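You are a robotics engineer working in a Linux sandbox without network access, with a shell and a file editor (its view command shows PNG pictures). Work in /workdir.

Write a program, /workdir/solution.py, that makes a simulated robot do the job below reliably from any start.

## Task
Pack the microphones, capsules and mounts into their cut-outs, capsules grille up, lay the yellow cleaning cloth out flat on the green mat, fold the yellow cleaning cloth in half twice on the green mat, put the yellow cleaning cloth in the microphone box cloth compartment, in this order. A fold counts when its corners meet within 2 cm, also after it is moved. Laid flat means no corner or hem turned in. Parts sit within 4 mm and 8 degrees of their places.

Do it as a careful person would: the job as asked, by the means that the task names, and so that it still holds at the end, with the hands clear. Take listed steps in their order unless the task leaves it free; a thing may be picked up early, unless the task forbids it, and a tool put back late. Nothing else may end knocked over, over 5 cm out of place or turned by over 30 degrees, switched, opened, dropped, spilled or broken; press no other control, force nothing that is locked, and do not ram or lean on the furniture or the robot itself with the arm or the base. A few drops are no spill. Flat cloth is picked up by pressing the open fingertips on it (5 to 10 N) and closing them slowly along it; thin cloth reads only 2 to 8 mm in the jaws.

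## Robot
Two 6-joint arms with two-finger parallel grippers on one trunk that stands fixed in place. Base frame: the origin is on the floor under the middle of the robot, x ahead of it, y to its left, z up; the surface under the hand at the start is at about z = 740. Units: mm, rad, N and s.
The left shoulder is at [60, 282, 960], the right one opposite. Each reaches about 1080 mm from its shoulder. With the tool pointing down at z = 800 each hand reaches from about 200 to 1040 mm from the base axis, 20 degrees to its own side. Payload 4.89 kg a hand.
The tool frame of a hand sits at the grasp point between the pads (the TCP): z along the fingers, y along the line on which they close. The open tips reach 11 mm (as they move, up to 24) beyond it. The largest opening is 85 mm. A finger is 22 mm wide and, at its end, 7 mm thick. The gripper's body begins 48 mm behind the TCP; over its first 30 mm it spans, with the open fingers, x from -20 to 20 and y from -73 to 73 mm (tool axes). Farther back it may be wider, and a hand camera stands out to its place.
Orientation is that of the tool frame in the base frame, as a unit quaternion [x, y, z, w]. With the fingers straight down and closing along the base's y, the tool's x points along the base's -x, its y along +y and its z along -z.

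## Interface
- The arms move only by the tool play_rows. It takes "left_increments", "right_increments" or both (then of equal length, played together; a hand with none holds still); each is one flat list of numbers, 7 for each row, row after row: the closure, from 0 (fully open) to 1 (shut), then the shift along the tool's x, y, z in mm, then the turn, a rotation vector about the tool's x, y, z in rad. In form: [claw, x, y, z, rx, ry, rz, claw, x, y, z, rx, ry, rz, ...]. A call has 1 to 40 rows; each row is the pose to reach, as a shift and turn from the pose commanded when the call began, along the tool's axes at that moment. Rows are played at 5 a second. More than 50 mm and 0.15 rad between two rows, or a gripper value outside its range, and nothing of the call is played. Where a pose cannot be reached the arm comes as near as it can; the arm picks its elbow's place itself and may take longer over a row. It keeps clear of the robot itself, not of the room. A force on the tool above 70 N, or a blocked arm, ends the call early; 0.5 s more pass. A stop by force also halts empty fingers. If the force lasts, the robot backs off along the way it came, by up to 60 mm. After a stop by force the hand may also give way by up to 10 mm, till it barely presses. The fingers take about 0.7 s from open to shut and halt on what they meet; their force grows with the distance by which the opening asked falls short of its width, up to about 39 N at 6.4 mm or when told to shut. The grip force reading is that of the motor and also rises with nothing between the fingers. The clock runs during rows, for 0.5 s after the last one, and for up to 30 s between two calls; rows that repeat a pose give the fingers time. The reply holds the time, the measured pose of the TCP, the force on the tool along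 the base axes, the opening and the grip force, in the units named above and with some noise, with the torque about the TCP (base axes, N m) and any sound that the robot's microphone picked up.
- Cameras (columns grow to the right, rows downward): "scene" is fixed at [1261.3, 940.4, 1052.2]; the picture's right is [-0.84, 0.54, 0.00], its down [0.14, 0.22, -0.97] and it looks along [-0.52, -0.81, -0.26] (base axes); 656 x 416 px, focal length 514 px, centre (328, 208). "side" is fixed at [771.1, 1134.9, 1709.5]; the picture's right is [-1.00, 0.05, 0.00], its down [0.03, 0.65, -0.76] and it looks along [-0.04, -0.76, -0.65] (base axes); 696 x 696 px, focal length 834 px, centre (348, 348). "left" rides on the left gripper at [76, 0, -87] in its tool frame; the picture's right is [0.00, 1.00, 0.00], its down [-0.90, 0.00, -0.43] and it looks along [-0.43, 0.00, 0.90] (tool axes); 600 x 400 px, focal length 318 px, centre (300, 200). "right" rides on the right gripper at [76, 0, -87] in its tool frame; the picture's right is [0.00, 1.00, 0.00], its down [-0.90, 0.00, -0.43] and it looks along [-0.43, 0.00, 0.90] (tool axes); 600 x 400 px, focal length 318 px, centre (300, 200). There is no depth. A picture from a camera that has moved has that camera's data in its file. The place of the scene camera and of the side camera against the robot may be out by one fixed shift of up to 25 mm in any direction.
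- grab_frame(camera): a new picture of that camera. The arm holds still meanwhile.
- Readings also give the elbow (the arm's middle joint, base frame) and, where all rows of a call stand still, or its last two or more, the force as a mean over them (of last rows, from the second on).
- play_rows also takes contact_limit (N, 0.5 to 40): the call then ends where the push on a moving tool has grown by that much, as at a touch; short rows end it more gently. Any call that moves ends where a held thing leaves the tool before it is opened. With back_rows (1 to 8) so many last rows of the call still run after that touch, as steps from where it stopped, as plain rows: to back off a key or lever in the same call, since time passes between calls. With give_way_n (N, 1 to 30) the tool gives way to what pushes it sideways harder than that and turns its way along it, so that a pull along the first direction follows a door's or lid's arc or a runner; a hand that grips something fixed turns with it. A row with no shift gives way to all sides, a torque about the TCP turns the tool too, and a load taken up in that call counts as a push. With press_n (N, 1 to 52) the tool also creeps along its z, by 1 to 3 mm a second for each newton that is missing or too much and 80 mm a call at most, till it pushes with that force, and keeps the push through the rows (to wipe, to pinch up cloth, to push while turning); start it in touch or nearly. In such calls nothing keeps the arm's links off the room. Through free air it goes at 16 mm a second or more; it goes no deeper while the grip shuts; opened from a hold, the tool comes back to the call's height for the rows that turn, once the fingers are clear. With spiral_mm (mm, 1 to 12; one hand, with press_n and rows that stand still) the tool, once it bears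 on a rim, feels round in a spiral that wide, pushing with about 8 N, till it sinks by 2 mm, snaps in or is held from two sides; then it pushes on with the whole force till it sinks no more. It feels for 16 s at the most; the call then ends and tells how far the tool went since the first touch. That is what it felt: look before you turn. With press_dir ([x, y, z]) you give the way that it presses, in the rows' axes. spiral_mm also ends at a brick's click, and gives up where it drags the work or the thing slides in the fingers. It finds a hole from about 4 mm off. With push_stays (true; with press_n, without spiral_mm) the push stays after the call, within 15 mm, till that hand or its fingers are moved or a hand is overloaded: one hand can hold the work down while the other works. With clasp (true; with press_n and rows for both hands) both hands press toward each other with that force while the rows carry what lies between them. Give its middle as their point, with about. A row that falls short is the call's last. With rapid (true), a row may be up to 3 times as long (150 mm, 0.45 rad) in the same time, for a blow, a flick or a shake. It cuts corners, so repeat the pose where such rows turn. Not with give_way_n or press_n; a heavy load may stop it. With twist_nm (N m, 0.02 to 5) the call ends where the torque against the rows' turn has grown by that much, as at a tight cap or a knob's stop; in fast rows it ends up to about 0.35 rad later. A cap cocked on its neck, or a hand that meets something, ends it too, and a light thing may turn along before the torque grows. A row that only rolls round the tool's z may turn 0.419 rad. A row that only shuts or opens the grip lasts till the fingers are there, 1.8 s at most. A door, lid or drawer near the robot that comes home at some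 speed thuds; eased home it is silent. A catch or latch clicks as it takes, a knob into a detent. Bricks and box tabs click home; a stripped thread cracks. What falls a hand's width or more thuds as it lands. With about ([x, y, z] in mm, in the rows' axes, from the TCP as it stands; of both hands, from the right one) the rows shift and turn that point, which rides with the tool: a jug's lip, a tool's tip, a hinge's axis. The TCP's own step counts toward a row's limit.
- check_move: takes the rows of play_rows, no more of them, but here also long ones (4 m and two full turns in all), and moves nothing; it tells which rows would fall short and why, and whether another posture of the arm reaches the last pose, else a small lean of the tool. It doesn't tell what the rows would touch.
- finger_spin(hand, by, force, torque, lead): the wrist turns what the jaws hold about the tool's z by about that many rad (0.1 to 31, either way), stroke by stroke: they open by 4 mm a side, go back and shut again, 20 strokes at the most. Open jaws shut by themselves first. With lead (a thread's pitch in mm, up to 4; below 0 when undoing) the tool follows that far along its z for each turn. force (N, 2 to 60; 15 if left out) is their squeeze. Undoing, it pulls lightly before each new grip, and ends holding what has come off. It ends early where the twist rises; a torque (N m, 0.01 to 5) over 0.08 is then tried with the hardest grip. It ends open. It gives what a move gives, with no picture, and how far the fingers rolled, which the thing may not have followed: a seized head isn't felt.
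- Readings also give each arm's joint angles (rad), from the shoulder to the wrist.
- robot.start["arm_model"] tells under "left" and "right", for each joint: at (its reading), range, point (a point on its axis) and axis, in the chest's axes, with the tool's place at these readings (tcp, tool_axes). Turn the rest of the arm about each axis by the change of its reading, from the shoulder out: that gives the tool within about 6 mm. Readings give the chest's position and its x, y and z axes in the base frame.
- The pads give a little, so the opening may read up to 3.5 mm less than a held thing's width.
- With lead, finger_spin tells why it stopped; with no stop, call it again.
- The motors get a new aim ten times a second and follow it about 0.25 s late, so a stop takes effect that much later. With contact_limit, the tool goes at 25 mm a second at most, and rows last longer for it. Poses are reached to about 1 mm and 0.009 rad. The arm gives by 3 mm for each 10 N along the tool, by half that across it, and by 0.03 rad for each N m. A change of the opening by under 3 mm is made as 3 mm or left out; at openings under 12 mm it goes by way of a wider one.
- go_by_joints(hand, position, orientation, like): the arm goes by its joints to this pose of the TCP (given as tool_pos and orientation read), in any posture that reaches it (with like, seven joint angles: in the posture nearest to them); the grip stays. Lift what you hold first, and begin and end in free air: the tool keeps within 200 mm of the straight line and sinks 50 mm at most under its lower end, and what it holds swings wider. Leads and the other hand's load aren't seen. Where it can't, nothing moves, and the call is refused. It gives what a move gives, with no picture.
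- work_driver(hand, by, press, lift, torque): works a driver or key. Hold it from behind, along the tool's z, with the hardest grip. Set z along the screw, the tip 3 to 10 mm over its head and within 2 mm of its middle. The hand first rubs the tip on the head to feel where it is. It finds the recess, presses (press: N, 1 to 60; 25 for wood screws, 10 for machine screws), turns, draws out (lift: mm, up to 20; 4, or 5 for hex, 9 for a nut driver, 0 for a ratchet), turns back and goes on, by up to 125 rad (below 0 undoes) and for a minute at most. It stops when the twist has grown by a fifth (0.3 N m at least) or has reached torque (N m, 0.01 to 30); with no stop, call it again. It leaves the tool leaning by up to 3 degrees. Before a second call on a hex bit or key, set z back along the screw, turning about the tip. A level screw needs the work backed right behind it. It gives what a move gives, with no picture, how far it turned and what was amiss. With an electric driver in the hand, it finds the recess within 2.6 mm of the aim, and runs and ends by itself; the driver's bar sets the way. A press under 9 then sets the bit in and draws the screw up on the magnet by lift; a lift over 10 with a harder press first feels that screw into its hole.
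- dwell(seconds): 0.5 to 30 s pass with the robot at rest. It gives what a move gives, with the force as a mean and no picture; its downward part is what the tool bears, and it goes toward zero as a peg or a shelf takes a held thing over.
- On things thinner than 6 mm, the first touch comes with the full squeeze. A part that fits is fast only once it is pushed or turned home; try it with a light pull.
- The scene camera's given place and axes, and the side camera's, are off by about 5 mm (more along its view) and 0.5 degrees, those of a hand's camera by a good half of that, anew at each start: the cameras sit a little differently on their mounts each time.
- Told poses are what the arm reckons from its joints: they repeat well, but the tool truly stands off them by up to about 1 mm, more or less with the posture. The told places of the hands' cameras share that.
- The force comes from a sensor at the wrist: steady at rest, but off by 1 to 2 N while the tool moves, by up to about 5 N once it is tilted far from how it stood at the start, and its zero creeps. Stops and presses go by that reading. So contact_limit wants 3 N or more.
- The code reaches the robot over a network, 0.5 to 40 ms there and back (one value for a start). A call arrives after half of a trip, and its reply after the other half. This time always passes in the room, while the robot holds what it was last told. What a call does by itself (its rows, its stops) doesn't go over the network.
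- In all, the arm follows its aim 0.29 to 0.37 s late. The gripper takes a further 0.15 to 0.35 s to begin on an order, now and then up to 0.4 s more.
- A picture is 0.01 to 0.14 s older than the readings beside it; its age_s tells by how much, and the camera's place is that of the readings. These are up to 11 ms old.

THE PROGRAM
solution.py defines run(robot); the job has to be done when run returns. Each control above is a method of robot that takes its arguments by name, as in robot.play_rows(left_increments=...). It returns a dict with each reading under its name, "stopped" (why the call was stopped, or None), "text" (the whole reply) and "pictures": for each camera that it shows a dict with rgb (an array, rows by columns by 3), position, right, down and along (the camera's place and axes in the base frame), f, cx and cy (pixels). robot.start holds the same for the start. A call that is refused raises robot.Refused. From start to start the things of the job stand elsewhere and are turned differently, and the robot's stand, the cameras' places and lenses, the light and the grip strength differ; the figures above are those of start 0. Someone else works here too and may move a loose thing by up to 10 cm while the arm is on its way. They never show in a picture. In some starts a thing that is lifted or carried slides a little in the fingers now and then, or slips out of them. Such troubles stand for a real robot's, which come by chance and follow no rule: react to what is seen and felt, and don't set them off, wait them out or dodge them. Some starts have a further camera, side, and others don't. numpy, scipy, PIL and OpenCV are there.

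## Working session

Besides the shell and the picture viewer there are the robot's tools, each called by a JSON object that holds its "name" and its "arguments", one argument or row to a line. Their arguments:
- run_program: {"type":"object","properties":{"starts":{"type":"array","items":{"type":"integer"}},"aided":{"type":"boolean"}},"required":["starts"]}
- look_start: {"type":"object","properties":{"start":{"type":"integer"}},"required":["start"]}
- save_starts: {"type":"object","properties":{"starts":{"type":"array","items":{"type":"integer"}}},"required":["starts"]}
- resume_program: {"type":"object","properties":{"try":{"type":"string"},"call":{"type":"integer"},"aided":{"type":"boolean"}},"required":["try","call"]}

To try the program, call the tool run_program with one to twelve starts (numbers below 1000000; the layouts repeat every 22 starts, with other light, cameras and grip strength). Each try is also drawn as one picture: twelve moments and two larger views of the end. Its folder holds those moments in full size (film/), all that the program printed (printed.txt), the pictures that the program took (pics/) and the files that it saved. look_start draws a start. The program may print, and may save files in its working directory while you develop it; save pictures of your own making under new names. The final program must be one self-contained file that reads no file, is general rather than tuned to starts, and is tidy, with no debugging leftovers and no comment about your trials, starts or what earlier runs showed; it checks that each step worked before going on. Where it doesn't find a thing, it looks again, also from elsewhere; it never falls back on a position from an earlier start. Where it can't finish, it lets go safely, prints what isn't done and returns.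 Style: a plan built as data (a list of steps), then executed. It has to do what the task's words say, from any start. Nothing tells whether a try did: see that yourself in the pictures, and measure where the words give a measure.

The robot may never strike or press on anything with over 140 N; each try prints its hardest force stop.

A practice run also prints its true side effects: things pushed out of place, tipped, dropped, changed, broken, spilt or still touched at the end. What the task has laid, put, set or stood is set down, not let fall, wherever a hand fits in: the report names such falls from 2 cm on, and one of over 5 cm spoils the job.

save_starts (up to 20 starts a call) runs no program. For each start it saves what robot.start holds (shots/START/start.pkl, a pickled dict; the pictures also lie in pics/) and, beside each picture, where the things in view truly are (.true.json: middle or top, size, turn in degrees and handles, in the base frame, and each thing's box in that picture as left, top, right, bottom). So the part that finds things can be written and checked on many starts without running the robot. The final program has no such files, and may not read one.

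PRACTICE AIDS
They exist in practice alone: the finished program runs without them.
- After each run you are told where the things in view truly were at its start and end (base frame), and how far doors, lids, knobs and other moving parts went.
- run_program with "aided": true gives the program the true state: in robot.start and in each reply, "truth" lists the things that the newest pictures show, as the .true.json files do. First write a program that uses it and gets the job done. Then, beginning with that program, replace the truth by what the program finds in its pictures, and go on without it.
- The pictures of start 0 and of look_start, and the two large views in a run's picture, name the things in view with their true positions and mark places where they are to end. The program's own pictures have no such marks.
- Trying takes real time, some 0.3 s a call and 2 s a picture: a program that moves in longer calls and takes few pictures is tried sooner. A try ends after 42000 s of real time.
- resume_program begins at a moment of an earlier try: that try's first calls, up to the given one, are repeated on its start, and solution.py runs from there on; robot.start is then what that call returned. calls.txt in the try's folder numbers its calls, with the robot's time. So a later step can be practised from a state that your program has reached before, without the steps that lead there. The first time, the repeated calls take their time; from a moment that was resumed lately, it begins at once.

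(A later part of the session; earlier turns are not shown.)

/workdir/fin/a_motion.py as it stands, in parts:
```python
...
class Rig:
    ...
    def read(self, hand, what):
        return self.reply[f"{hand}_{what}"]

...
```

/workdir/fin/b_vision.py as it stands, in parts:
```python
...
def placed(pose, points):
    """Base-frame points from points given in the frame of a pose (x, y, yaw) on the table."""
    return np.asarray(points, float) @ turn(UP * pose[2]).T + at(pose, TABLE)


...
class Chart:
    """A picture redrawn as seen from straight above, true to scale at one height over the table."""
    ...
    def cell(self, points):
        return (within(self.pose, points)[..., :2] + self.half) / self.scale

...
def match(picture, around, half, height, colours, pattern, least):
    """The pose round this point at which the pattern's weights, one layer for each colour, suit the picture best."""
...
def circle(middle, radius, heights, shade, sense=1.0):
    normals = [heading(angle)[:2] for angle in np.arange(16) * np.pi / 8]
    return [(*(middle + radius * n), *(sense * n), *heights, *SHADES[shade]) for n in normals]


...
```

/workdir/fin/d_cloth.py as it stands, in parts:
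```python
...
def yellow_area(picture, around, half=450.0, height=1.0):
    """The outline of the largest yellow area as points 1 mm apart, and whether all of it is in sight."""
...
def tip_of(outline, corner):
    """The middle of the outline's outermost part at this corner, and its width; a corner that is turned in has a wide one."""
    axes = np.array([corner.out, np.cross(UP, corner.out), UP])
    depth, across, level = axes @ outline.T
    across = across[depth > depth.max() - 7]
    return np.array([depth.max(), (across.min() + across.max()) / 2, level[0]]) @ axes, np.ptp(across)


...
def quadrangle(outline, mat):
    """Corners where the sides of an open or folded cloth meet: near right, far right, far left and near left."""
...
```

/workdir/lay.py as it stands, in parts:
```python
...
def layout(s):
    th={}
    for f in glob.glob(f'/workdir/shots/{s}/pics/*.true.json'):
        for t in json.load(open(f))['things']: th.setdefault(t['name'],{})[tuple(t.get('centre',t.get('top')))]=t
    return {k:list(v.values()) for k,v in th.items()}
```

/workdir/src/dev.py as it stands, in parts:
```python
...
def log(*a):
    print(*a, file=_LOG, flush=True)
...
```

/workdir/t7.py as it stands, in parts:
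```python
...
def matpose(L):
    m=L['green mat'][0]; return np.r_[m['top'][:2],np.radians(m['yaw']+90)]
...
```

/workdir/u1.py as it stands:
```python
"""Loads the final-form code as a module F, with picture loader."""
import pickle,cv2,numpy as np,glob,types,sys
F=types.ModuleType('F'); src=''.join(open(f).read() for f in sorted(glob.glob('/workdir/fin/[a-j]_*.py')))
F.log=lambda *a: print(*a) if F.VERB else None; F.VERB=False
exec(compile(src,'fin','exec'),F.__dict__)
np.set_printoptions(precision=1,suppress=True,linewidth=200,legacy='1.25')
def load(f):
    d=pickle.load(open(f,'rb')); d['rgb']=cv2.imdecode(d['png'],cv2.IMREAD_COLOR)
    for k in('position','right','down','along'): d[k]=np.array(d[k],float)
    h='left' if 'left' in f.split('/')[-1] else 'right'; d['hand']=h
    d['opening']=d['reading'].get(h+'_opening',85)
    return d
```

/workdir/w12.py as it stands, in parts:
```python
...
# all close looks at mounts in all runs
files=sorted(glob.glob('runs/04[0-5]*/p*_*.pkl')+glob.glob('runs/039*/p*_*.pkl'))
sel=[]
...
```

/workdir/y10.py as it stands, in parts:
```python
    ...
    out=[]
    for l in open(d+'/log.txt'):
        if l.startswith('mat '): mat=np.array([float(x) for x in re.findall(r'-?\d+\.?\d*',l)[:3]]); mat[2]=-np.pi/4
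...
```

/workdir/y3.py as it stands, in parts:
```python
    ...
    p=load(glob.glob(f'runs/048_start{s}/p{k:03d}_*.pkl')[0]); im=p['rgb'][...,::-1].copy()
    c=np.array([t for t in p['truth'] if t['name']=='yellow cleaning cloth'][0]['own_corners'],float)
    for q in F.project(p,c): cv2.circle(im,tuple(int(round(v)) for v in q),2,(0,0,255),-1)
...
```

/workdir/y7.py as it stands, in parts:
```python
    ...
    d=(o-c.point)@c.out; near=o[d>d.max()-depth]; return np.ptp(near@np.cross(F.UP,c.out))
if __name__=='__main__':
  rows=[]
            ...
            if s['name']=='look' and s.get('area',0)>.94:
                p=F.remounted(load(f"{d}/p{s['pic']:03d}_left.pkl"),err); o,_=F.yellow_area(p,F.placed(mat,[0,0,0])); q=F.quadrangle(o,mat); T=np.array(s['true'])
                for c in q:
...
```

```bash
cd /workdir; for n in 4416 4401 4414 4407; do echo == $n; f=$(find runs/050_start$n -name log.txt); python3 - "$f" <<'E'
import sys,re,ast
L=open(sys.argv[1]).read().split('\n'); i=max(k for k,l in enumerate(L) if l.startswith('STEP fold the cloth in half'))
for l in L[i-4:]:
    if l.startswith('STAGE'):
        d=ast.literal_eval(l[6:]); print('ST',d['name'],d['pic'],[[int(v) for v in c] for c in d['true']],d['spread3'])
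    elif l.startswith('PEEK'): print(l.replace('.0','')[:150])
    elif re.match('EDGE|HANGS|DRIFT',l): print(l)
E
done
```

```text
== 4416
ST look 22 [[122, 104, 1], [-167, 90, 10], [-155, -195, 1], [132, -188, 2]] 408.0
ST fold1 23 [[-164, -44, 2], [-164, -45, 1], [127, -43, 2], [125, -39, 4]] 291.0
ST fold1 24 [[-230, -44, -6], [-219, -47, -14], [60, -48, 2], [58, -44, 4]] 290.0
EDGE [('left', 1.7, 34.5), ('right', 2.1, 23.0)]
PEEK gripped 25 [[-226, -44, 11], [-224, -48, -13], [60, -48, 2], [58, -44, 4]] sp 286 [[-221, -53, 7], [-222, -176, 7]] [1.7, 2.1]
PEEK laid 26 [[-84, -43, 130], [-110, -140, 17], [60, -48, 2], [58, -44, 4]] sp 194 [[-84, -53, 123], [-87, -177, 119]] [1.7, 2.1]
DRIFT [ 0 -2]
PEEK gripped 28 [[-84, -43, 130], [-110, -140, 17], [60, -48, 2], [58, -44, 4]] sp 194 [[-84, -53, 123], [-87, -177, 119]] [1.7, 2.1]
PEEK laid 29 [[44, -44, 18], [-64, -147, 6], [60, -48, 2], [58, -44, 4]] sp 160 [[41, -53, 12], [34, -177, 13]] [1.7, 2.1]
ST fold2 30 [[53, -42, 3], [-64, -147, 6], [60, -48, 2], [58, -44, 2]] 161.0
ST fold2 31 [[-170, -29, 2], [-64, -149, 7], [-164, -23, 1], [-167, -24, 2]] 163.0
ST fold2 32 [[-242, -49, -4], [-130, -162, 7], [-234, -41, -2], [-239, -43, -2]] 161.0
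PEEK before 34 [[-242, -49, -4], [-130, -162, 7], [-234, -41, -2], [-239, -43, -2]] sp 161 [[-228, -55, -18], [-231, -168, -18]] [79.2, 79.2]
EDGE [('right', 4.0, 26.9)]
PEEK right 35 [[-243, -51, -2], [-135, -168, 7], [-236, -44, -1], [-239, -45, -1]] sp 162 [[-228, -55, -18], [-221, -172, 7]] [79.2, 4]
EDGE [('left', 2.7, 16.9)]
PEEK left 36 [[-238, -53, 25], [-136, -168, 7], [-232, -48, 19], [-235, -48, 22]] sp 156 [[-219, -55, 7], [-221, -172, 7]] [2.7, 4]
PEEK gripped 37 [[-238, -53, 25], [-136, -168, 7], [-232, -48, 19], [-235, -48, 22]] sp 156 [[-219, -55, 7], [-221, -172, 7]] [2.7, 4]
PEEK laid 38 [[-236, -54, 37], [-135, -167, 7], [-231, -48, 30], [-233, -48, 34]] sp 156 [[-217, -55, 19], [-217, -171, 19]] [2.7, 4]
HANGS [0.11, 0.12, 0.13]
PEEK out 40 [[-240, -50, 3], [-134, -169, 7], [-234, -44, 1], [-237, -44, 3]] sp 162 [[-228, -55, -18], [-217, -171, 19]] [78.8, 4]
EDGE [('left', 2.3, 25.1)]
PEEK left 41 [[-235, -51, 23], [-134, -168, 7], [-229, -45, 17], [-232, -45, 20]] sp 158 [[-219, -55, 7], [-217, -171, 19]] [2.3, 4]
PEEK gripped 42 [[-235, -51, 23], [-134, -168, 7], [-229, -45, 17], [-232, -45, 20]] sp 158 [[-219, -55, 7], [-217, -171, 19]] [2.3, 4]
PEEK laid 43 [[-234, -51, 34], [-134, -168, 7], [-228, -45, 28], [-230, -46, 31]] sp 157 [[-217, -55, 19], [-217, -171, 19]] [2.3, 4]
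HANGS [0.11, 0.12, 0.13]
PEEK gripped 45 [[-234, -51, 34], [-134, -168, 7], [-228, -45, 28], [-230, -46, 31]] sp 157 [[-217, -55, 19], [-217, -171, 19]] [2.3, 4]
PEEK laid 46 [[-125, -51, 173], [-98, -170, 69], [-123, -45, 165], [-124, -45, 169]] sp 162 [[-115, -55, 152], [-115, -171, 152]] [2.3, 4]
PEEK high 47 [[-125, -51, 173], [-98, -169, 69], [-123, -45, 165], [-124, -45, 169]] sp 161 [[-115, -55, 152], [-115, -171, 152]] [2.3, 4]
== 4401
ST look 24 [[-171, 100, 1], [-157, -192, 5], [136, -175, 1], [117, 115, 1]] 412.0
ST fold1 25 [[-147, -41, 1], [144, -93, 1], [139, -75, 1], [-146, -38, 1]] 296.0
ST fold1 26 [[-229, -41, -7], [64, -64, 1], [57, -47, 1], [-233, -39, -4]] 298.0
ST fold1 27 [[-233, -43, -7], [62, -62, 1], [54, -46, 1], [-235, -40, -4]] 298.0
EDGE [('left', 2.5, 13.6), ('right', 2.5, 20.1)]
PEEK gripped 28 [[-228, -43, 16], [61, -62, 1], [54, -46, 1], [-231, -43, 19]] sp 293 [[-218, -51, 7], [-221, -175, 7]] [2.5, 2.5]
PEEK laid 29 [[-85, -46, 135], [62, -62, 1], [55, -47, 1], [-85, -46, 137]] sp 200 [[-85, -55, 121], [-91, -179, 115]] [2.1, 2.1]
DRIFT [-1 -1]
PEEK gripped 31 [[-85, -46, 135], [62, -62, 1], [55, -47, 1], [-85, -46, 137]] sp 200 [[-85, -55, 121], [-91, -179, 115]] [2.1, 2.1]
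PEEK laid 32 [[45, -51, 23], [64, -63, 1], [59, -50, 2], [46, -51, 24]] sp 32 [[39, -59, 10], [26, -182, 13]] [2.5, 2.1]
ST fold2 33 [[53, -45, 7], [62, -57, 1], [57, -45, 1], [59, -45, 3]] 16.0
ST fold2 34 [[-172, -32, 7], [-160, -24, 1], [-173, -29, 1], [-172, -27, 3]] 16.0
ST fold2 35 [[-237, -50, -5], [-224, -41, -5], [-235, -46, -10], [-236, -45, -8]] 15.0
PEEK before 37 [[-237, -50, -5], [-224, -41, -5], [-235, -46, -10], [-236, -45, -8]] sp 15 [[-228, -56, -18], [-231, -169, -18]] [79.2, 79.2]
EDGE [('right', 4.4, 16.7)]
PEEK right 38 [[-239, -51, -3], [-226, -43, -6], [-236, -48, -9], [-237, -46, -6]] sp 16 [[-228, -56, -18], [-221, -174, 7]] [79.2, 4.4]
EDGE [('left', 2.9, 17.6)]
PEEK left 39 [[-236, -52, 24], [-222, -45, 8], [-233, -47, 19], [-234, -46, 22]] sp 22 [[-219, -58, 7], [-221, -174, 7]] [2.9, 4.4]
PEEK gripped 40 [[-236, -52, 24], [-222, -45, 8], [-233, -47, 19], [-234, -46, 22]] sp 22 [[-219, -58, 7], [-221, -174, 7]] [2.9, 4.4]
PEEK laid 41 [[-234, -51, 34], [-219, -44, 17], [-230, -46, 30], [-232, -45, 32]] sp 24 [[-216, -58, 19], [-216, -174, 19]] [2.9, 4]
HANGS [0.1, 0.12, 0.12]
PEEK out 43 [[-242, -53, 0], [-227, -44, -4], [-239, -48, -7], [-240, -46, -4]] sp 18 [[-228, -56, -18], [-216, -174, 19]] [78.8, 4]
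EDGE [('left', 3.2, 18.6)]
PEEK left 44 [[-238, -51, 25], [-223, -44, 9], [-234, -47, 19], [-235, -46, 22]] sp 23 [[-219, -58, 7], [-216, -174, 19]] [3.2, 4]
PEEK gripped 45 [[-238, -51, 25], [-223, -44, 9], [-234, -47, 19], [-235, -46, 22]] sp 23 [[-219, -58, 7], [-216, -174, 19]] [3.2, 4]
PEEK laid 46 [[-236, -51, 37], [-221, -45, 21], [-232, -46, 31], [-234, -46, 34]] sp 23 [[-216, -58, 19], [-216, -174, 19]] [3.2, 4]
HANGS [0.1, 0.12, 0.13]
PEEK gripped 48 [[-236, -51, 37], [-221, -45, 21], [-232, -46, 31], [-234, -46, 34]] sp 23 [[-216, -58, 19], [-216, -174, 19]] [3.2, 4]
PEEK laid 49 [[-127, -51, 175], [-117, -45, 156], [-125, -47, 169], [-125, -46, 172]] sp 22 [[-114, -58, 153], [-114, -174, 153]] [3.2, 4]
PEEK high 50 [[-127, -51, 175], [-117, -45, 156], [-124, -46, 169], [-125, -46, 172]] sp 22 [[-114, -58, 153], [-114, -174, 153]] [3.2, 4]
== 4414
ST look 28 [[138, 98, 1], [-152, 104, 1], [-159, -187, 4], [134, -190, 1]] 411.0
ST fold1 29 [[-175, -72, 15], [-173, -77, 11], [117, -45, 1], [112, -38, 2]] 294.0
ST fold1 30 [[-235, -46, 14], [-232, -52, 9], [60, -43, 1], [55, -36, 2]] 295.0
EDGE [('left', 1.9, 20.2), ('right', 1.9, 37.0)]
PEEK gripped 31 [[-233, -44, 20], [-231, -52, 17], [57, -45, 1], [52, -38, 2]] sp 290 [[-219, -57, 7], [-221, -178, 7]] [1.9, 1.9]
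PEEK laid 32 [[-86, -37, 136], [-86, -45, 135], [57, -45, 1], [52, -38, 2]] sp 197 [[-86, -51, 120], [-85, -174, 121]] [1.9, 1.9]
DRIFT [-4 -4]
PEEK gripped 34 [[-86, -37, 136], [-86, -45, 135], [57, -45, 1], [52, -38, 2]] sp 197 [[-86, -51, 120], [-85, -174, 121]] [1.9, 1.9]
PEEK laid 35 [[39, -31, 25], [37, -38, 24], [59, -46, 1], [54, -40, 7]] sp 35 [[32, -45, 10], [35, -171, 13]] [1.9, 1.9]
ST fold2 36 [[53, -30, 1], [51, -40, 3], [57, -47, 1], [54, -40, 1]] 17.0
ST fold2 37 [[-178, -34, 1], [-168, -38, 3], [-161, -31, 1], [-167, -34, 1]] 17.0
ST fold2 38 [[-242, -45, -5], [-233, -49, -1], [-226, -41, -1], [-231, -44, -3]] 17.0
PEEK before 40 [[-242, -45, -5], [-233, -49, -1], [-226, -41, -1], [-231, -44, -3]] sp 17 [[-227, -59, -18], [-229, -171, -18]] [79, 79]
EDGE [('right', 3.4, 37.1)]
PEEK right 41 [[-242, -44, -3], [-234, -48, 1], [-226, -41, -1], [-232, -44, -1]] sp 16 [[-227, -59, -18], [-220, -174, 7]] [79, 3.4]
EDGE [('left', 3.0, 36.7)]
PEEK left 42 [[-236, -44, 28], [-230, -48, 24], [-223, -41, 15], [-228, -44, 21]] sp 18 [[-218, -58, 7], [-220, -174, 7]] [3, 3.4]
PEEK gripped 43 [[-236, -44, 28], [-230, -48, 24], [-223, -41, 15], [-228, -44, 21]] sp 18 [[-218, -58, 7], [-220, -174, 7]] [3, 3.4]
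PEEK laid 44 [[-233, -45, 38], [-228, -48, 34], [-221, -42, 25], [-226, -45, 31]] sp 18 [[-216, -58, 19], [-216, -174, 19]] [2.7, 3.4]
HANGS [0.1, 0.11, 0.12]
PEEK out 46 [[-245, -46, -1], [-236, -51, 2], [-232, -42, -3], [-238, -46, -1]] sp 14 [[-227, -59, -18], [-216, -174, 19]] [78.3, 3.4]
EDGE [('left', 3.0, 28.2)]
PEEK left 47 [[-237, -44, 28], [-232, -48, 25], [-227, -41, 18], [-231, -44, 23]] sp 14 [[-218, -58, 7], [-216, -174, 19]] [3, 3.4]
PEEK gripped 48 [[-237, -44, 28], [-232, -48, 25], [-227, -41, 18], [-231, -44, 23]] sp 14 [[-218, -58, 7], [-216, -174, 19]] [3, 3.4]
PEEK laid 49 [[-236, -44, 38], [-231, -48, 34], [-226, -41, 28], [-231, -45, 33]] sp 14 [[-216, -58, 19], [-216, -174, 19]] [3, 3.4]
HANGS [0.1, 0.11, 0.12]
PEEK gripped 51 [[-236, -44, 38], [-231, -48, 34], [-226, -41, 28], [-231, -45, 33]] sp 14 [[-216, -58, 19], [-216, -174, 19]] [3, 3.4]
PEEK laid 52 [[-126, -45, 182], [-122, -48, 177], [-120, -42, 169], [-124, -46, 175]] sp 14 [[-114, -58, 156], [-114, -174, 156]] [3, 3]
PEEK high 53 [[-127, -44, 182], [-122, -48, 177], [-120, -42, 169], [-124, -46, 175]] sp 15 [[-114, -58, 156], [-114, -174, 156]] [3, 3]
== 4407
ST look 27 [[131, -191, 1], [132, 97, 3], [-154, 111, 3], [-155, -182, 1]] 415.0
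ST fold1 28 [[134, -74, 1], [-152, -54, 6], [-164, -55, 4], [130, -86, 1]] 298.0
ST fold1 29 [[62, -47, 1], [-226, -45, 4], [-234, -45, -1], [59, -58, 1]] 296.0
EDGE [('left', 2.0, 26.3), ('right', 2.8, 15.9)]
PEEK gripped 30 [[62, -47, 1], [-224, -45, 13], [-229, -46, 17], [59, -57, 1]] sp 292 [[-220, -55, 7], [-221, -174, 7]] [2, 2.8]
PEEK laid 31 [[62, -47, 1], [-85, -45, 125], [-85, -46, 134], [59, -57, 1]] sp 198 [[-85, -55, 121], [-81, -176, 124]] [2, 2]
DRIFT [ 0 -1]
PEEK gripped 33 [[62, -47, 1], [-85, -45, 125], [-85, -46, 134], [59, -57, 1]] sp 198 [[-85, -55, 121], [-81, -176, 124]] [2, 2]
PEEK laid 34 [[61, -46, 1], [39, -47, 14], [44, -47, 23], [56, -57, 1]] sp 28 [[38, -56, 11], [45, -179, 13]] [2, 2.4]
ST fold2 35 [[61, -47, 1], [48, -45, 11], [53, -46, 14], [56, -57, 1]] 17.0
ST fold2 36 [[-169, -26, 1], [-172, -37, 3], [-171, -33, 6], [-159, -30, 1]] 15.0
ST fold2 37 [[-232, -38, -12], [-239, -49, -7], [-238, -45, -4], [-226, -42, -5]] 15.0
PEEK before 39 [[-232, -38, -12], [-239, -49, -7], [-238, -45, -4], [-226, -42, -5]] sp 15 [[-229, -59, -18], [-228, -173, -18]] [79.2, 79.2]
EDGE [('right', 3.2, 26.3)]
PEEK right 40 [[-235, -38, -8], [-240, -48, -3], [-240, -45, 0], [-227, -43, -4]] sp 14 [[-229, -59, -18], [-219, -175, 7]] [79.2, 3.2]
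EDGE [('left', 3.6, 20.5)]
PEEK left 41 [[-233, -38, 19], [-236, -48, 22], [-236, -45, 24], [-226, -43, 12]] sp 16 [[-220, -56, 7], [-219, -175, 7]] [3.6, 3.2]
PEEK gripped 42 [[-233, -38, 19], [-236, -48, 22], [-236, -45, 24], [-226, -43, 12]] sp 16 [[-220, -56, 7], [-219, -175, 7]] [3.6, 3.2]
PEEK laid 43 [[-230, -37, 31], [-232, -48, 34], [-232, -45, 35], [-221, -43, 23]] sp 16 [[-216, -57, 19], [-216, -175, 19]] [3.2, 3.2]
HANGS [0.11, 0.13, 0.15]
PEEK out 45 [[-240, -38, -5], [-243, -48, 4], [-243, -47, 8], [-231, -45, -3]] sp 16 [[-229, -59, -18], [-216, -175, 19]] [78.4, 3.2]
EDGE [('left', 3.6, 22.3)]
PEEK left 46 [[-233, -36, 21], [-236, -47, 24], [-236, -45, 26], [-226, -43, 14]] sp 16 [[-220, -56, 7], [-216, -175, 19]] [3.6, 3.2]
PEEK gripped 47 [[-233, -36, 21], [-236, -47, 24], [-236, -45, 26], [-226, -43, 14]] sp 16 [[-220, -56, 7], [-216, -175, 19]] [3.6, 3.2]
PEEK laid 48 [[-230, -37, 31], [-234, -48, 35], [-234, -45, 36], [-224, -43, 25]] sp 15 [[-216, -57, 19], [-216, -175, 19]] [3.2, 3.2]
HANGS [0.11, 0.13, 0.16]
PEEK gripped 50 [[-230, -37, 31], [-234, -48, 35], [-234, -45, 36], [-224, -43, 25]] sp 15 [[-216, -57, 19], [-216, -175, 19]] [3.2, 3.2]
PEEK laid 51 [[-122, -37, 166], [-124, -47, 170], [-124, -46, 172], [-118, -44, 158]] sp 15 [[-114, -57, 151], [-114, -175, 151]] [3.2, 3.2]
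PEEK high 52 [[-122, -37, 166], [-125, -48, 170], [-124, -46, 172], [-118, -44, 158]] sp 15 [[-114, -57, 151], [-114, -175, 151]] [3.2, 3.2]
```

```bash
cd /workdir; cat w1.py; for n in 4400 4402 4404 4406 4410 4417 4419; do echo -n "$n: "; f=$(find runs/050_start$n -name log.txt); grep PEEK $f | sed -E 's/PEEK (\w+) ([0-9]+).* sp ([0-9]+).*/\1#\2=\3/' | tail -11 | tr '\n' ' '; echo; done
```

```text
"""montage of raw pics: w1.py RUNDIR cols k..."""
from u1 import *
d=sys.argv[1]; cols=int(sys.argv[2]); ims=[]
for k in sys.argv[3:]:
    f=glob.glob(f'{d}/p{int(k):03d}_*.pkl')[0]; p=load(f); im=cv2.resize(p['rgb'][...,::-1],(600,400)).copy(); cv2.putText(im,k,(5,20),0,.7,(255,255,255),2); ims.append(im)
while len(ims)%cols: ims.append(0*ims[0])
cv2.imwrite('v/a.jpg',np.vstack([np.hstack(ims[i:i+cols]) for i in range(0,len(ims),cols)]),[1,88])
4400: right#34=13 left#35=11 gripped#36=11 laid#37=11 out#39=13 left#40=10 gripped#41=10 laid#42=10 gripped#44=10 laid#45=10 high#46=10 
4402: right#44=20 left#45=5 gripped#46=5 laid#47=5 out#49=18 left#50=6 gripped#51=6 laid#52=6 gripped#54=6 laid#55=6 high#56=6 
4404: right#33=10 left#34=10 gripped#35=10 laid#36=11 out#38=9 left#39=9 gripped#40=9 laid#41=9 gripped#43=9 laid#44=9 high#45=9 
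4406: right#36=9 left#37=7 gripped#38=7 laid#39=6 out#41=9 left#42=6 gripped#43=6 laid#44=6 gripped#46=6 laid#47=6 high#48=6 
4410: right#40=14 left#41=10 gripped#42=10 laid#43=11 out#45=13 left#46=10 gripped#47=10 laid#48=10 gripped#50=10 laid#51=10 high#52=10 
4417: right#42=16 left#43=9 gripped#44=9 laid#45=9 out#47=16 left#48=8 gripped#49=8 laid#50=8 gripped#52=7 laid#53=8 high#54=8 
4419: right#33=14 left#34=12 gripped#35=12 laid#36=13 out#38=13 left#39=11 gripped#40=11 laid#41=10 gripped#43=10 laid#44=10 high#45=10 
```

```bash
cd /workdir; d=$(dirname $(find runs/050_start4416 -name log.txt)); echo $d; python3 w1.py $d 3 22 23 24 25 26 27 29 30 32
```

```text
runs/050_start4416
```

View /workdir/v/a.jpg

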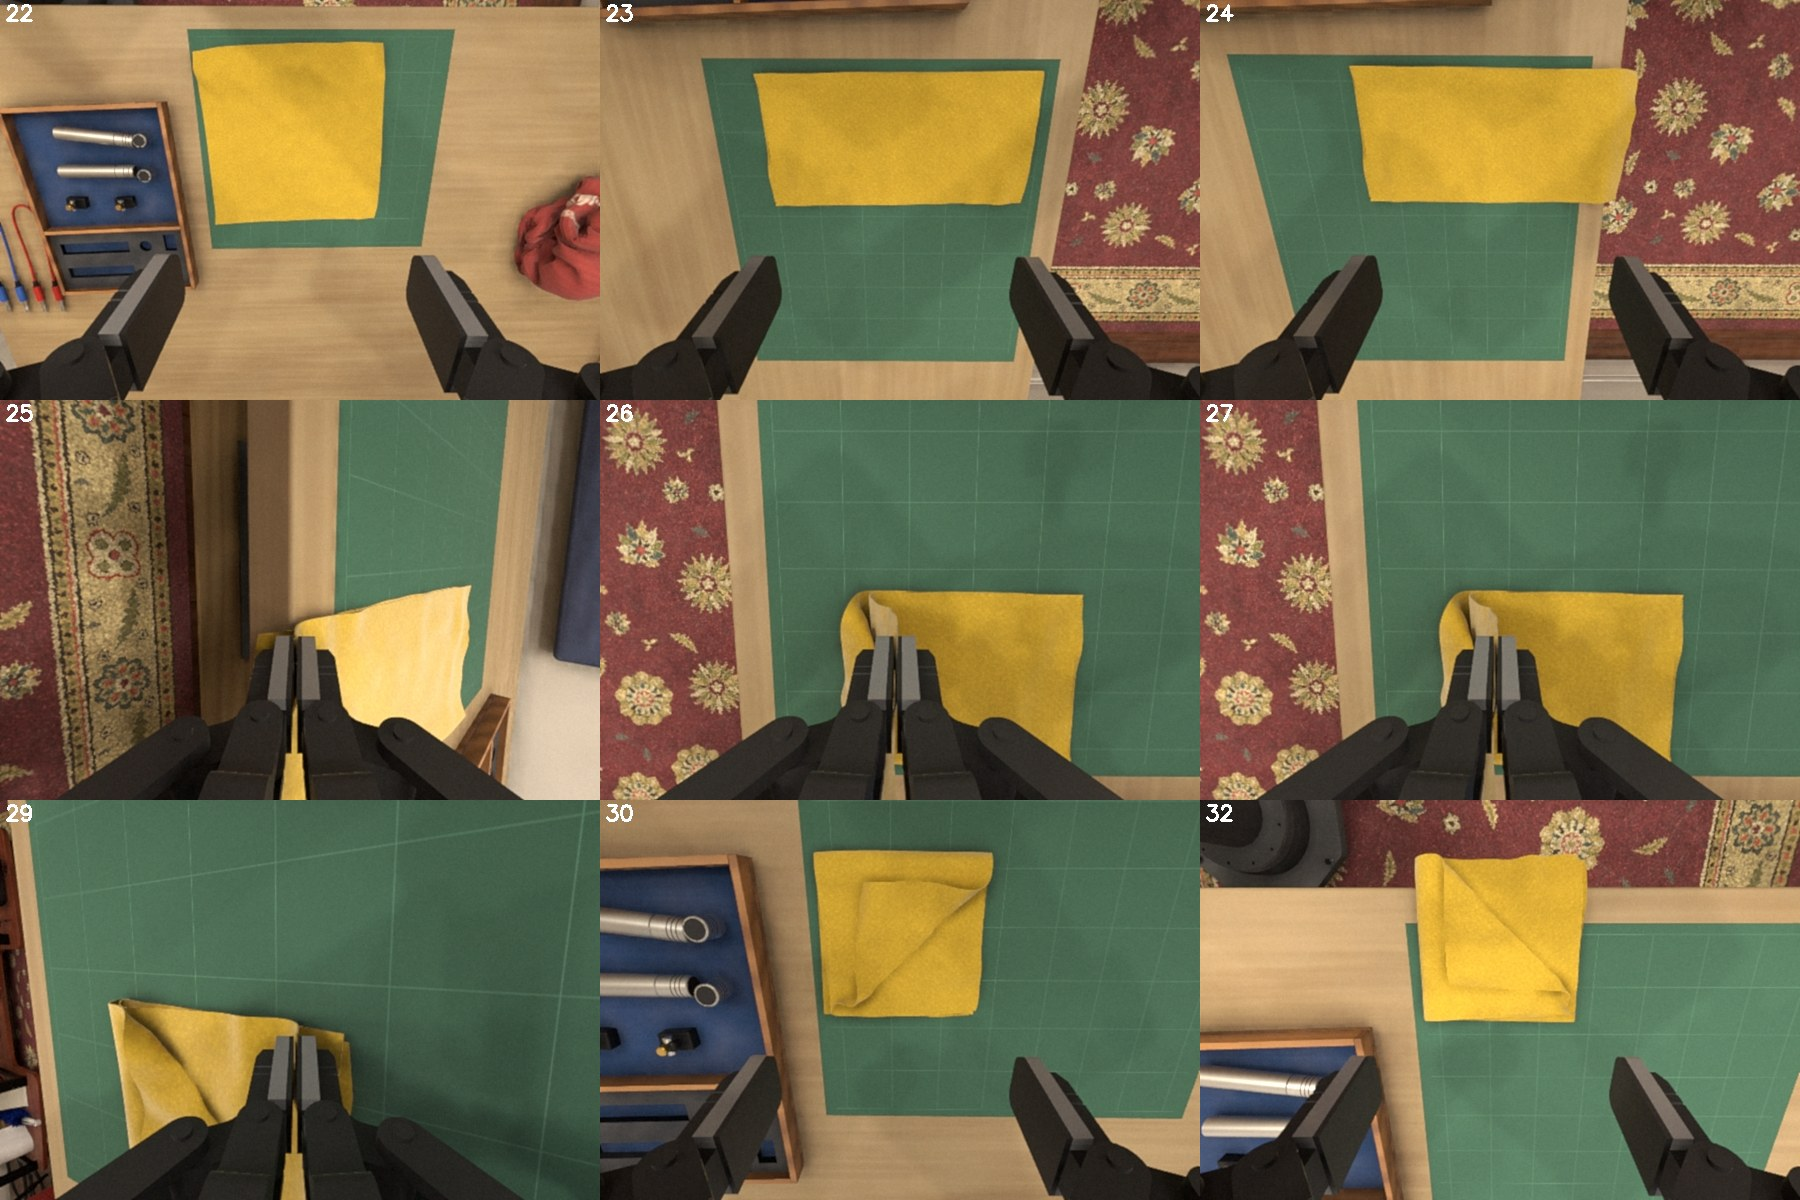

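```bash
cd /workdir; cat > m2.py <<'E'
"""top views with true corners: m2.py cols half start:pic ..."""
from u1 import *
import re
def mat_of(d):
    l=[l for l in open(d+'/log.txt') if l.startswith('mat ')][-1]
    from lay import layout; from t7 import matpose
    return matpose(layout(int(d.split('start')[1])%22))
def top(d,k,half=170,centre=None,scale=None,level=3.):
    p=load(glob.glob(f'{d}/p{int(k):03d}_*.pkl')[0]); mat=mat_of(d)
    T=[t for t in p['truth'] if t['name']=='yellow cleaning cloth'][0]
    c=np.array(T['centre'] if centre is None else F.placed(mat,[*centre,0]))
    ch=F.Chart(p,np.r_[c[:2],mat[2]],half,level,scale or half/220)
    return p,ch,T
if __name__=='__main__':
    cols=int(sys.argv[1]); half=float(sys.argv[2]); ims=[]
    for a in sys.argv[3:]:
        s,k=a.split(':'); d=glob.glob(f'runs/0[45]?_start{s}')[-1]
        p,ch,T=top(d,k,half); im=np.uint8(ch.rgb[...,::-1]).copy()
        for i,c in enumerate(T['own_corners']):
            q=ch.cell(np.array(c,float)).round().astype(int); cv2.circle(im,tuple(map(int,q)),2,(0,0,255),-1); cv2.putText(im,f'{i}',tuple(map(int,q+[3,-3])),0,.4,(255,0,0),1)
        cv2.putText(im,a,(5,20),0,.6,(255,255,255),2); ims.append(im)
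    while len(ims)%cols: ims.append(0*ims[0])
    cv2.imwrite('v/a.jpg',np.vstack([np.hstack(ims[i:i+cols]) for i in range(0,len(ims),cols)]),[1,90])
E
cat u1.py; python3 m2.py 4 185 4401:24 4401:25 4401:27 4401:33 4414:28 4414:29 4414:30 4414:36
```

```text
"""Loads the final-form code as a module F, with picture loader."""
import pickle,cv2,numpy as np,glob,types,sys
F=types.ModuleType('F'); src=''.join(open(f).read() for f in sorted(glob.glob('/workdir/fin/[a-j]_*.py')))
F.log=lambda *a: print(*a) if F.VERB else None; F.VERB=False
exec(compile(src,'fin','exec'),F.__dict__)
np.set_printoptions(precision=1,suppress=True,linewidth=200,legacy='1.25')
def load(f):
    d=pickle.load(open(f,'rb')); d['rgb']=cv2.imdecode(d['png'],cv2.IMREAD_COLOR)
    for k in('position','right','down','along'): d[k]=np.array(d[k],float)
    h='left' if 'left' in f.split('/')[-1] else 'right'; d['hand']=h
    d['opening']=d['reading'].get(h+'_opening',85)
    return d
```

View /workdir/v/a.jpg

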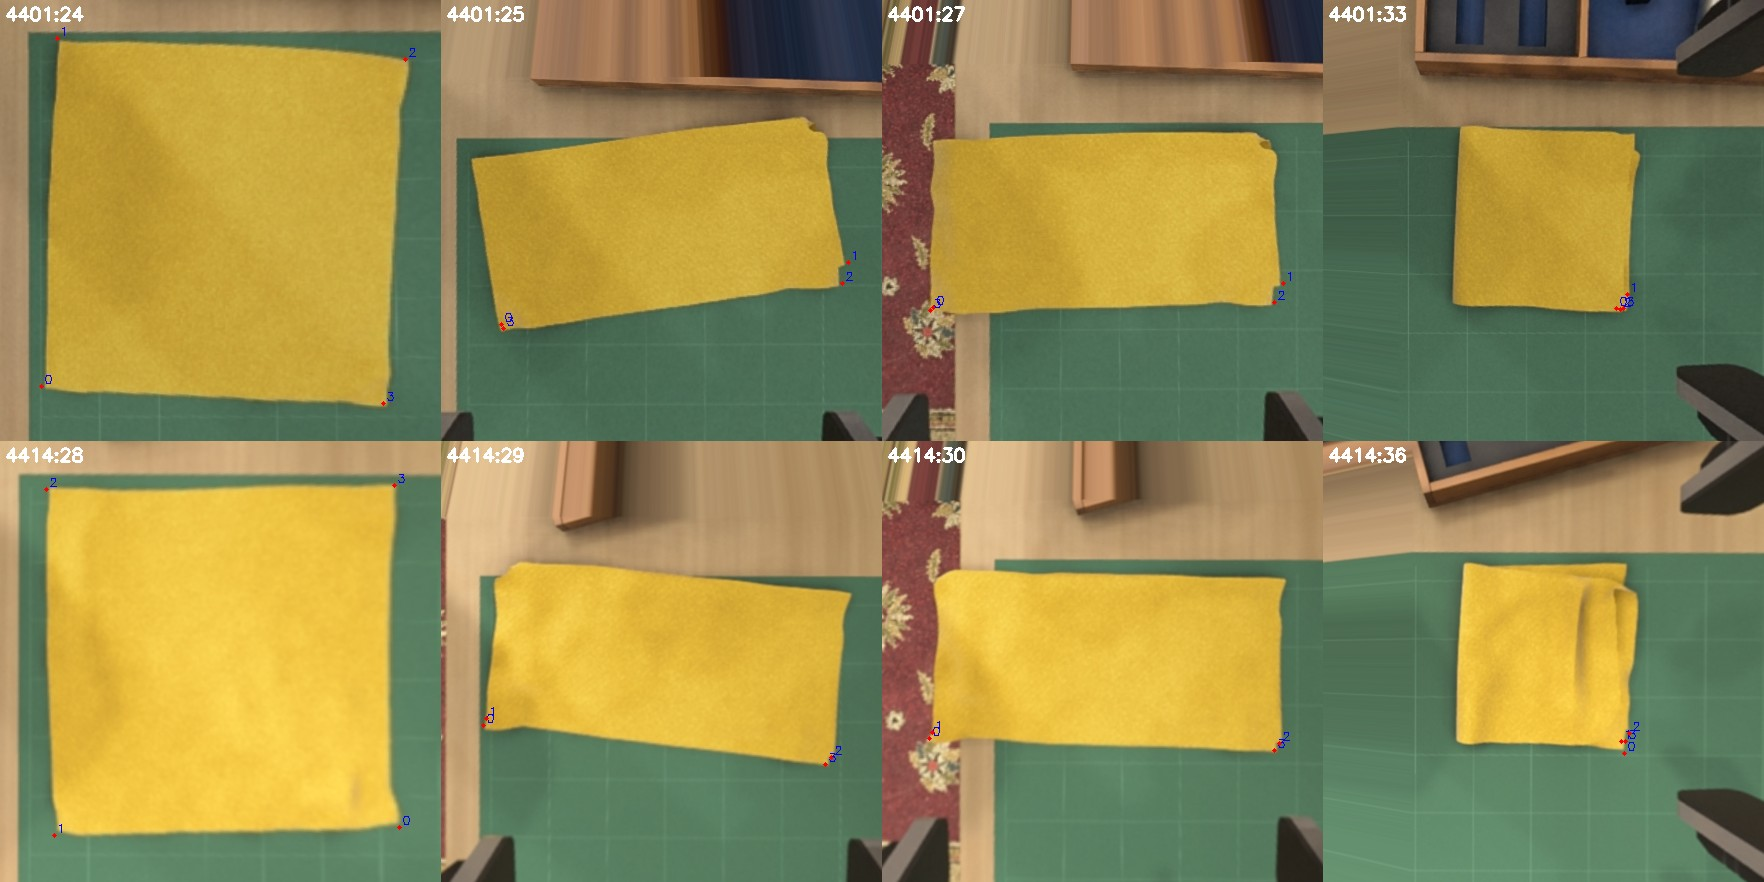

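```bash
cd /workdir; cat > q1.py <<'E'
from m2 import *
import ast
from scipy import ndimage
def stages(d):
    return [ast.literal_eval(l[6:]) for l in open(d+'/log.txt') if l.startswith('STAGE')]
def creases(p,mat,outline,level,inset=12):
    c=outline.mean(0); ch=F.Chart(p,np.r_[c[:2],mat[2]],170.,level,1.0)
    m=cv2.fillPoly(np.zeros(ch.seen.shape,np.uint8),[np.int32(ch.cell(outline).round())],1)
    inner=ndimage.distance_transform_edt(m)>inset
    L=np.log(ch.rgb.sum(2)+10); s=cv2.GaussianBlur(L,(0,0),1.3)
    dark=cv2.morphologyEx(s,cv2.MORPH_BLACKHAT,np.ones((11,11),np.uint8))
    g=np.hypot(*np.gradient(s))
    return [int((dark[inner]>t).sum()) for t in (.06,.1)]+[int((g[inner]>t).sum()) for t in (.02,.035)]
if __name__=='__main__':
  out=[]
  for d in sorted(glob.glob('runs/039*')+glob.glob('runs/045*')+glob.glob('runs/048*')+glob.glob('runs/050*')):
    if not glob.glob(d+'/log.txt'): continue
    S=stages(d); mat=mat_of(d)
    for i,s in enumerate(S):
        if s['name'] in('fold1','fold2') and S[i-1]['name']!=s['name']:
            f=glob.glob(f"{d}/p{s['pic']:03d}_left.pkl")
            if not f: continue
            p=load(f[0]); T=np.array(s['true']); c=F.placed(mat,np.r_[np.mean(s['quad'],0),0]); lv=3. if s['name']=='fold1' else 5.
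            o,_=F.yellow_area(p,c,height=lv); q=F.quadrangle(o,mat)
            if s['name']=='fold1':
                T=T[np.argsort(T[:,0])]; mis=[round(np.linalg.norm(T[2]-T[3])),round(np.linalg.norm(T[0]-T[1]))]; Ln=297
            else: mis=[int(s['spread3'])]; Ln=148.5
            ex=(np.array([k.lengths[0] for k in q])-[Ln,148.5,Ln,148.5]).round().astype(int).tolist()
            fin=next((x for x in S[i:] if x['name'] in('stowed','look')),None)
            out.append((s['name'],max(mis),d[5:].replace('_start',':'),s['pic'],mis,ex,[round(k.gap) for k in q],[round(F.tip_of(o,k)[1]) for k in q],creases(p,mat,o,lv),fin and fin['name']=='stowed' and fin['spread3']))
  for r in sorted(out): print(*r[2:])
E
python3 q1.py
```

```text
Traceback (most recent call last):
  File "/workdir/q1.py", line 18, in <module>
    S=stages(d); mat=mat_of(d)
                     ~~~~~~^^^
  File "/workdir/m2.py", line 5, in mat_of
    l=[l for l in open(d+'/log.txt') if l.startswith('mat ')][-1]
      ~~~~~~~~~~~~~~~~~~~~~~~~~~~~~~~~~~~~~~~~~~~~~~~~~~~~~~~^^^^
IndexError: list index out of range
```

```bash
cd /workdir; sed -i '/l=\[l for l in open(d+/d' m2.py; python3 q1.py
```

```text
039:2214 52 [4, 4] [6, 2, 2, 1] [11, 1, 4, 5] [33, 16, 21, 29] [30, 0, 35, 0] False
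045:2286 58 [4, 5] [6, 4, 6, 3] [5, -1, 6, 5] [20, 17, 24, 24] [0, 0, 10, 0] False
050:4416 23 [5, 1] [9, 2, 5, 1] [4, 0, 4, 5] [19, 16, 20, 21] [0, 0, 0, 0] None
050:4404 21 [6, 6] [3, 0, -1, -2] [3, 1, 6, -2] [19, 17, 20, 15] [0, 0, 0, 0] None
039:2202 60 [5, 7] [0, -1, -1, 0] [3, 0, 6, 2] [18, 15, 26, 16] [4, 0, 19, 0] False
048:2307 52 [5, 7] [-2, -1, 1, 2] [3, 1, 3, 6] [18, 17, 20, 20] [0, 0, 0, 0] 8.0
039:2200 57 [8, 1] [-1, -4, -3, -2] [1, 1, 6, 3] [18, 16, 22, 25] [0, 0, 0, 0] 18.0
048:2288 51 [7, 8] [-4, 2, 9, 2] [2, 0, 5, 6] [19, 16, 19, 23] [0, 0, 0, 0] 10.0
048:2294 53 [7, 8] [4, 3, 6, -2] [11, 1, 7, 2] [26, 16, 24, 19] [0, 0, 17, 0] False
050:4400 22 [5, 8] [-2, 1, 0, -4] [2, 1, 5, 2] [18, 17, 18, 16] [0, 0, 0, 0] None
039:2220 66 [9, 9] [-5, -4, 4, 0] [2, 0, 4, 5] [18, 19, 18, 17] [0, 0, 34, 0] None
045:2274 59 [4, 9] [2, -2, 2, -2] [2, 1, 6, 4] [18, 16, 23, 21] [0, 0, 1, 0] 21.0
045:2276 53 [9, 6] [3, 1, 6, 1] [3, -1, 4, 3] [20, 17, 21, 19] [0, 0, 7, 0] 20.0
048:2302 54 [9, 6] [8, 5, 12, 4] [8, 2, 3, 6] [29, 17, 20, 21] [2, 0, 22, 0] 8.0
050:4410 28 [7, 9] [-7, -8, -1, -2] [1, -1, 3, 1] [18, 17, 19, 14] [0, 0, 29, 0] None
050:4414 29 [9, 7] [-5, 0, 0, -9] [11, 0, 5, -1] [39, 16, 23, 19] [0, 0, 19, 0] None
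045:2275 51 [10, 4] [4, -1, 0, 2] [3, 1, 2, 7] [18, 16, 19, 31] [0, 0, 0, 0] 28.0
048:2298 58 [4, 10] [8, 2, 3, 0] [2, 2, 3, 2] [18, 16, 19, 22] [0, 0, 0, 0] 27.0
048:2300 60 [2, 10] [-3, -1, 3, 0] [-1, 2, 6, 6] [16, 19, 24, 23] [0, 0, 0, 0] 8.0
050:4417 30 [10, 5] [1, -3, 1, 2] [2, 9, 4, 7] [18, 30, 16, 23] [58, 4, 105, 14] None
039:2202 47 [11, 7] [0, -2, 0, -1] [3, 0, 6, 1] [18, 17, 23, 16] [3, 0, 19, 0] False
039:2207 49 [7, 11] [-1, -2, -1, 0] [3, 2, 1, 5] [18, 17, 16, 22] [0, 0, 2, 0] 9.0
045:2267 60 [11, 9] [-3, 0, 1, 1] [1, 11, 4, 4] [16, 38, 18, 19] [0, 0, 72, 0] 17.0
048:2289 53 [5, 11] [3, -1, 0, 2] [4, 2, -1, 4] [19, 19, 16, 20] [0, 0, 4, 0] 17.0
048:2292 47 [11, 10] [1, 1, -3, -2] [1, 1, 1, 1] [16, 19, 17, 17] [0, 0, 0, 0] 20.0
045:2277 54 [5, 12] [3, -2, 0, -1] [3, 0, 4, 0] [18, 17, 22, 15] [0, 0, 5, 0] 66.0
048:2305 58 [9, 12] [-4, -2, 0, -1] [2, 2, 2, 6] [18, 18, 22, 23] [0, 0, 0, 0] 141.0
048:2295 51 [10, 13] [2, -1, -6, -3] [2, 2, -2, 2] [17, 17, 16, 21] [0, 0, 0, 0] 8.0
050:4407 28 [13, 12] [-8, -10, -1, -3] [7, 0, 3, 7] [29, 17, 19, 22] [75, 36, 291, 87] None
045:2282 59 [5, 14] [-4, -1, -2, 0] [3, 2, 2, 8] [19, 19, 23, 30] [0, 0, 0, 0] 9.0
045:2283 48 [14, 8] [4, -1, 2, 1] [1, 1, -1, 2] [17, 16, 17, 17] [0, 0, 1, 0] 42.0
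048:2294 69 [14, 13] [-4, -3, 16, 4] [1, -2, 5, 11] [19, 17, 21, 26] [11, 0, 47, 7] False
050:4402 32 [13, 15] [1, -1, 2, 0] [1, 0, -1, 4] [18, 16, 15, 23] [0, 0, 0, 0] None
050:4406 24 [3, 16] [3, 1, 4, 0] [1, 2, 3, 4] [16, 17, 20, 25] [0, 0, 0, 0] None
039:2218 52 [5, 18] [-1, -2, 9, 3] [4, 13, 4, 12] [18, 39, 19, 29] [0, 0, 0, 0] False
050:4419 21 [18, 7] [-1, 0, -1, -3] [1, 0, 5, 5] [18, 16, 16, 22] [0, 0, 1, 0] None
050:4401 25 [19, 3] [-1, -4, 0, 1] [1, 10, 6, 4] [17, 37, 30, 18] [0, 0, 0, 0] None
039:2219 56 [20, 6] [5, 0, 3, 2] [2, 1, 3, 5] [17, 16, 20, 18] [0, 0, 0, 0] 21.0
048:2295 48 [17, 21] [-6, -8, 8, -1] [5, -1, 3, 9] [20, 19, 18, 30] [17, 0, 81, 22] False
050:4410 24 [10, 21] [-5, -2, 3, -4] [3, 3, 2, 8] [20, 17, 19, 26] [0, 0, 27, 0] False
045:2269 65 [32, 6] [8, 0, 6, 4] [2, 0, 2, 3] [19, 16, 18, 17] [0, 0, 3, 0] 21.0
045:2286 70 [11, 35] [5, -4, 12, 15] [1, -6, 1, 10] [17, 17, 18, 24] [0, 0, 2, 0] False
045:2287 52 [16, 39] [5, -8, 17, 17] [4, -6, 3, 24] [17, 17, 23, 61] [78, 19, 97, 2] False
039:2200 62 [7] [-3, -2, -3, -2] [3, 2, 3, 3] [21, 17, 18, 19] [0, 0, 0, 0] 18.0
050:4406 31 [7] [0, 0, -1, 4] [3, 2, 2, 3] [20, 19, 21, 21] [0, 0, 3, 0] None
048:2295 58 [8] [0, -1, -3, -2] [1, 3, 1, 2] [18, 20, 15, 19] [0, 0, 0, 0] 8.0
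039:2207 53 [9] [0, -3, -5, 0] [1, 4, 4, 1] [18, 21, 20, 19] [0, 0, 0, 0] 9.0
050:4404 28 [9] [1, 3, -4, -1] [3, 2, 2, 1] [19, 16, 16, 17] [0, 0, 6, 0] None
048:2302 61 [10] [7, 5, 9, 8] [2, 4, 3, 4] [19, 23, 21, 18] [0, 0, 3, 0] 8.0
048:2307 59 [10] [1, 1, 0, 3] [1, 4, 5, 3] [17, 22, 21, 19] [0, 0, 2, 0] 8.0
045:2282 63 [11] [-3, -3, -3, -1] [2, 2, 3, 2] [20, 17, 19, 19] [0, 0, 0, 0] 9.0
045:2274 63 [12] [0, 0, -2, -2] [3, 1, 5, 1] [17, 17, 24, 18] [0, 0, 1, 0] 21.0
045:2277 58 [12] [-4, -1, 3, 0] [2, -1, 4, 3] [20, 18, 19, 18] [0, 0, 0, 0] 66.0
048:2294 60 [12] [6, 4, 0, 2] [-2, 15, 2, 2] [16, 31, 16, 20] [371, 67, 427, 63] False
050:4410 35 [12] [-5, -6, -4, -2] [2, 1, 3, 2] [20, 19, 20, 19] [0, 0, 59, 15] None
039:2219 60 [13] [2, 2, 0, 1] [2, 2, 4, 2] [18, 16, 20, 20] [0, 0, 0, 0] 21.0
048:2289 60 [13] [0, 0, 5, 2] [2, 1, 6, 2] [18, 18, 26, 19] [0, 0, 33, 0] 17.0
048:2300 67 [13] [2, -2, -2, 3] [2, 1, 3, 2] [18, 16, 24, 17] [0, 0, 0, 0] 8.0
045:2267 65 [14] [-10, 2, 0, 3] [1, 0, 5, 2] [17, 19, 19, 18] [73, 0, 151, 0] 17.0
048:2288 58 [14] [0, -1, 1, 3] [1, 3, 1, 0] [16, 20, 19, 17] [0, 0, 0, 0] 10.0
050:4400 29 [14] [0, 0, -3, 0] [2, 1, 2, 2] [20, 18, 19, 16] [0, 0, 12, 0] None
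050:4402 39 [14] [-1, 0, 0, 1] [2, 2, 0, 2] [19, 18, 15, 18] [0, 0, 0, 0] None
048:2292 55 [15] [-6, 3, -2, 1] [0, 1, 2, 1] [17, 20, 17, 18] [0, 0, 0, 0] 20.0
050:4401 33 [16] [1, 4, -1, 1] [2, 4, 4, 3] [19, 17, 22, 21] [0, 0, 11, 0] None
050:4419 28 [16] [-2, -1, -3, -1] [2, 1, 4, 2] [17, 15, 20, 17] [0, 0, 11, 0] None
045:2283 52 [17] [-1, 1, 1, 1] [3, 1, 0, 2] [21, 16, 15, 20] [1, 0, 32, 3] 42.0
045:2286 62 [17] [17, 21, 2, 6] [0, 20, 5, -1] [19, 48, 17, 18] [122, 56, 151, 53] False
048:2305 65 [17] [0, 0, -5, -2] [2, 3, 10, 0] [19, 19, 31, 19] [0, 0, 2, 0] 141.0
050:4407 35 [17] [-4, 1, -1, -2] [3, 4, 2, 2] [21, 24, 19, 21] [0, 0, 4, 0] None
050:4414 36 [17] [1, 8, -4, -1] [0, 11, 2, 3] [15, 16, 18, 18] [841, 444, 1150, 410] None
048:2298 65 [20] [3, 0, 2, 5] [0, 2, 5, 0] [15, 17, 27, 17] [0, 0, 0, 0] 27.0
050:4417 37 [20] [-1, -3, -1, 0] [2, 5, 3, 4] [19, 22, 16, 18] [17, 10, 51, 25] None
045:2276 59 [21] [-1, -2, 8, 3] [1, 10, 7, 1] [17, 33, 21, 18] [22, 0, 47, 4] 20.0
045:2275 55 [22] [5, -3, 7, 3] [2, 9, 9, 2] [19, 26, 25, 18] [270, 120, 559, 150] 28.0
045:2269 69 [33] [3, 1, 5, 7] [2, 1, 3, 6] [21, 20, 22, 22] [0, 0, 14, 0] 21.0
050:4416 30 [161] [6, 7, 2, 0] [2, 4, 6, 0] [19, 20, 24, 19] [1670, 869, 1964, 817] None
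```

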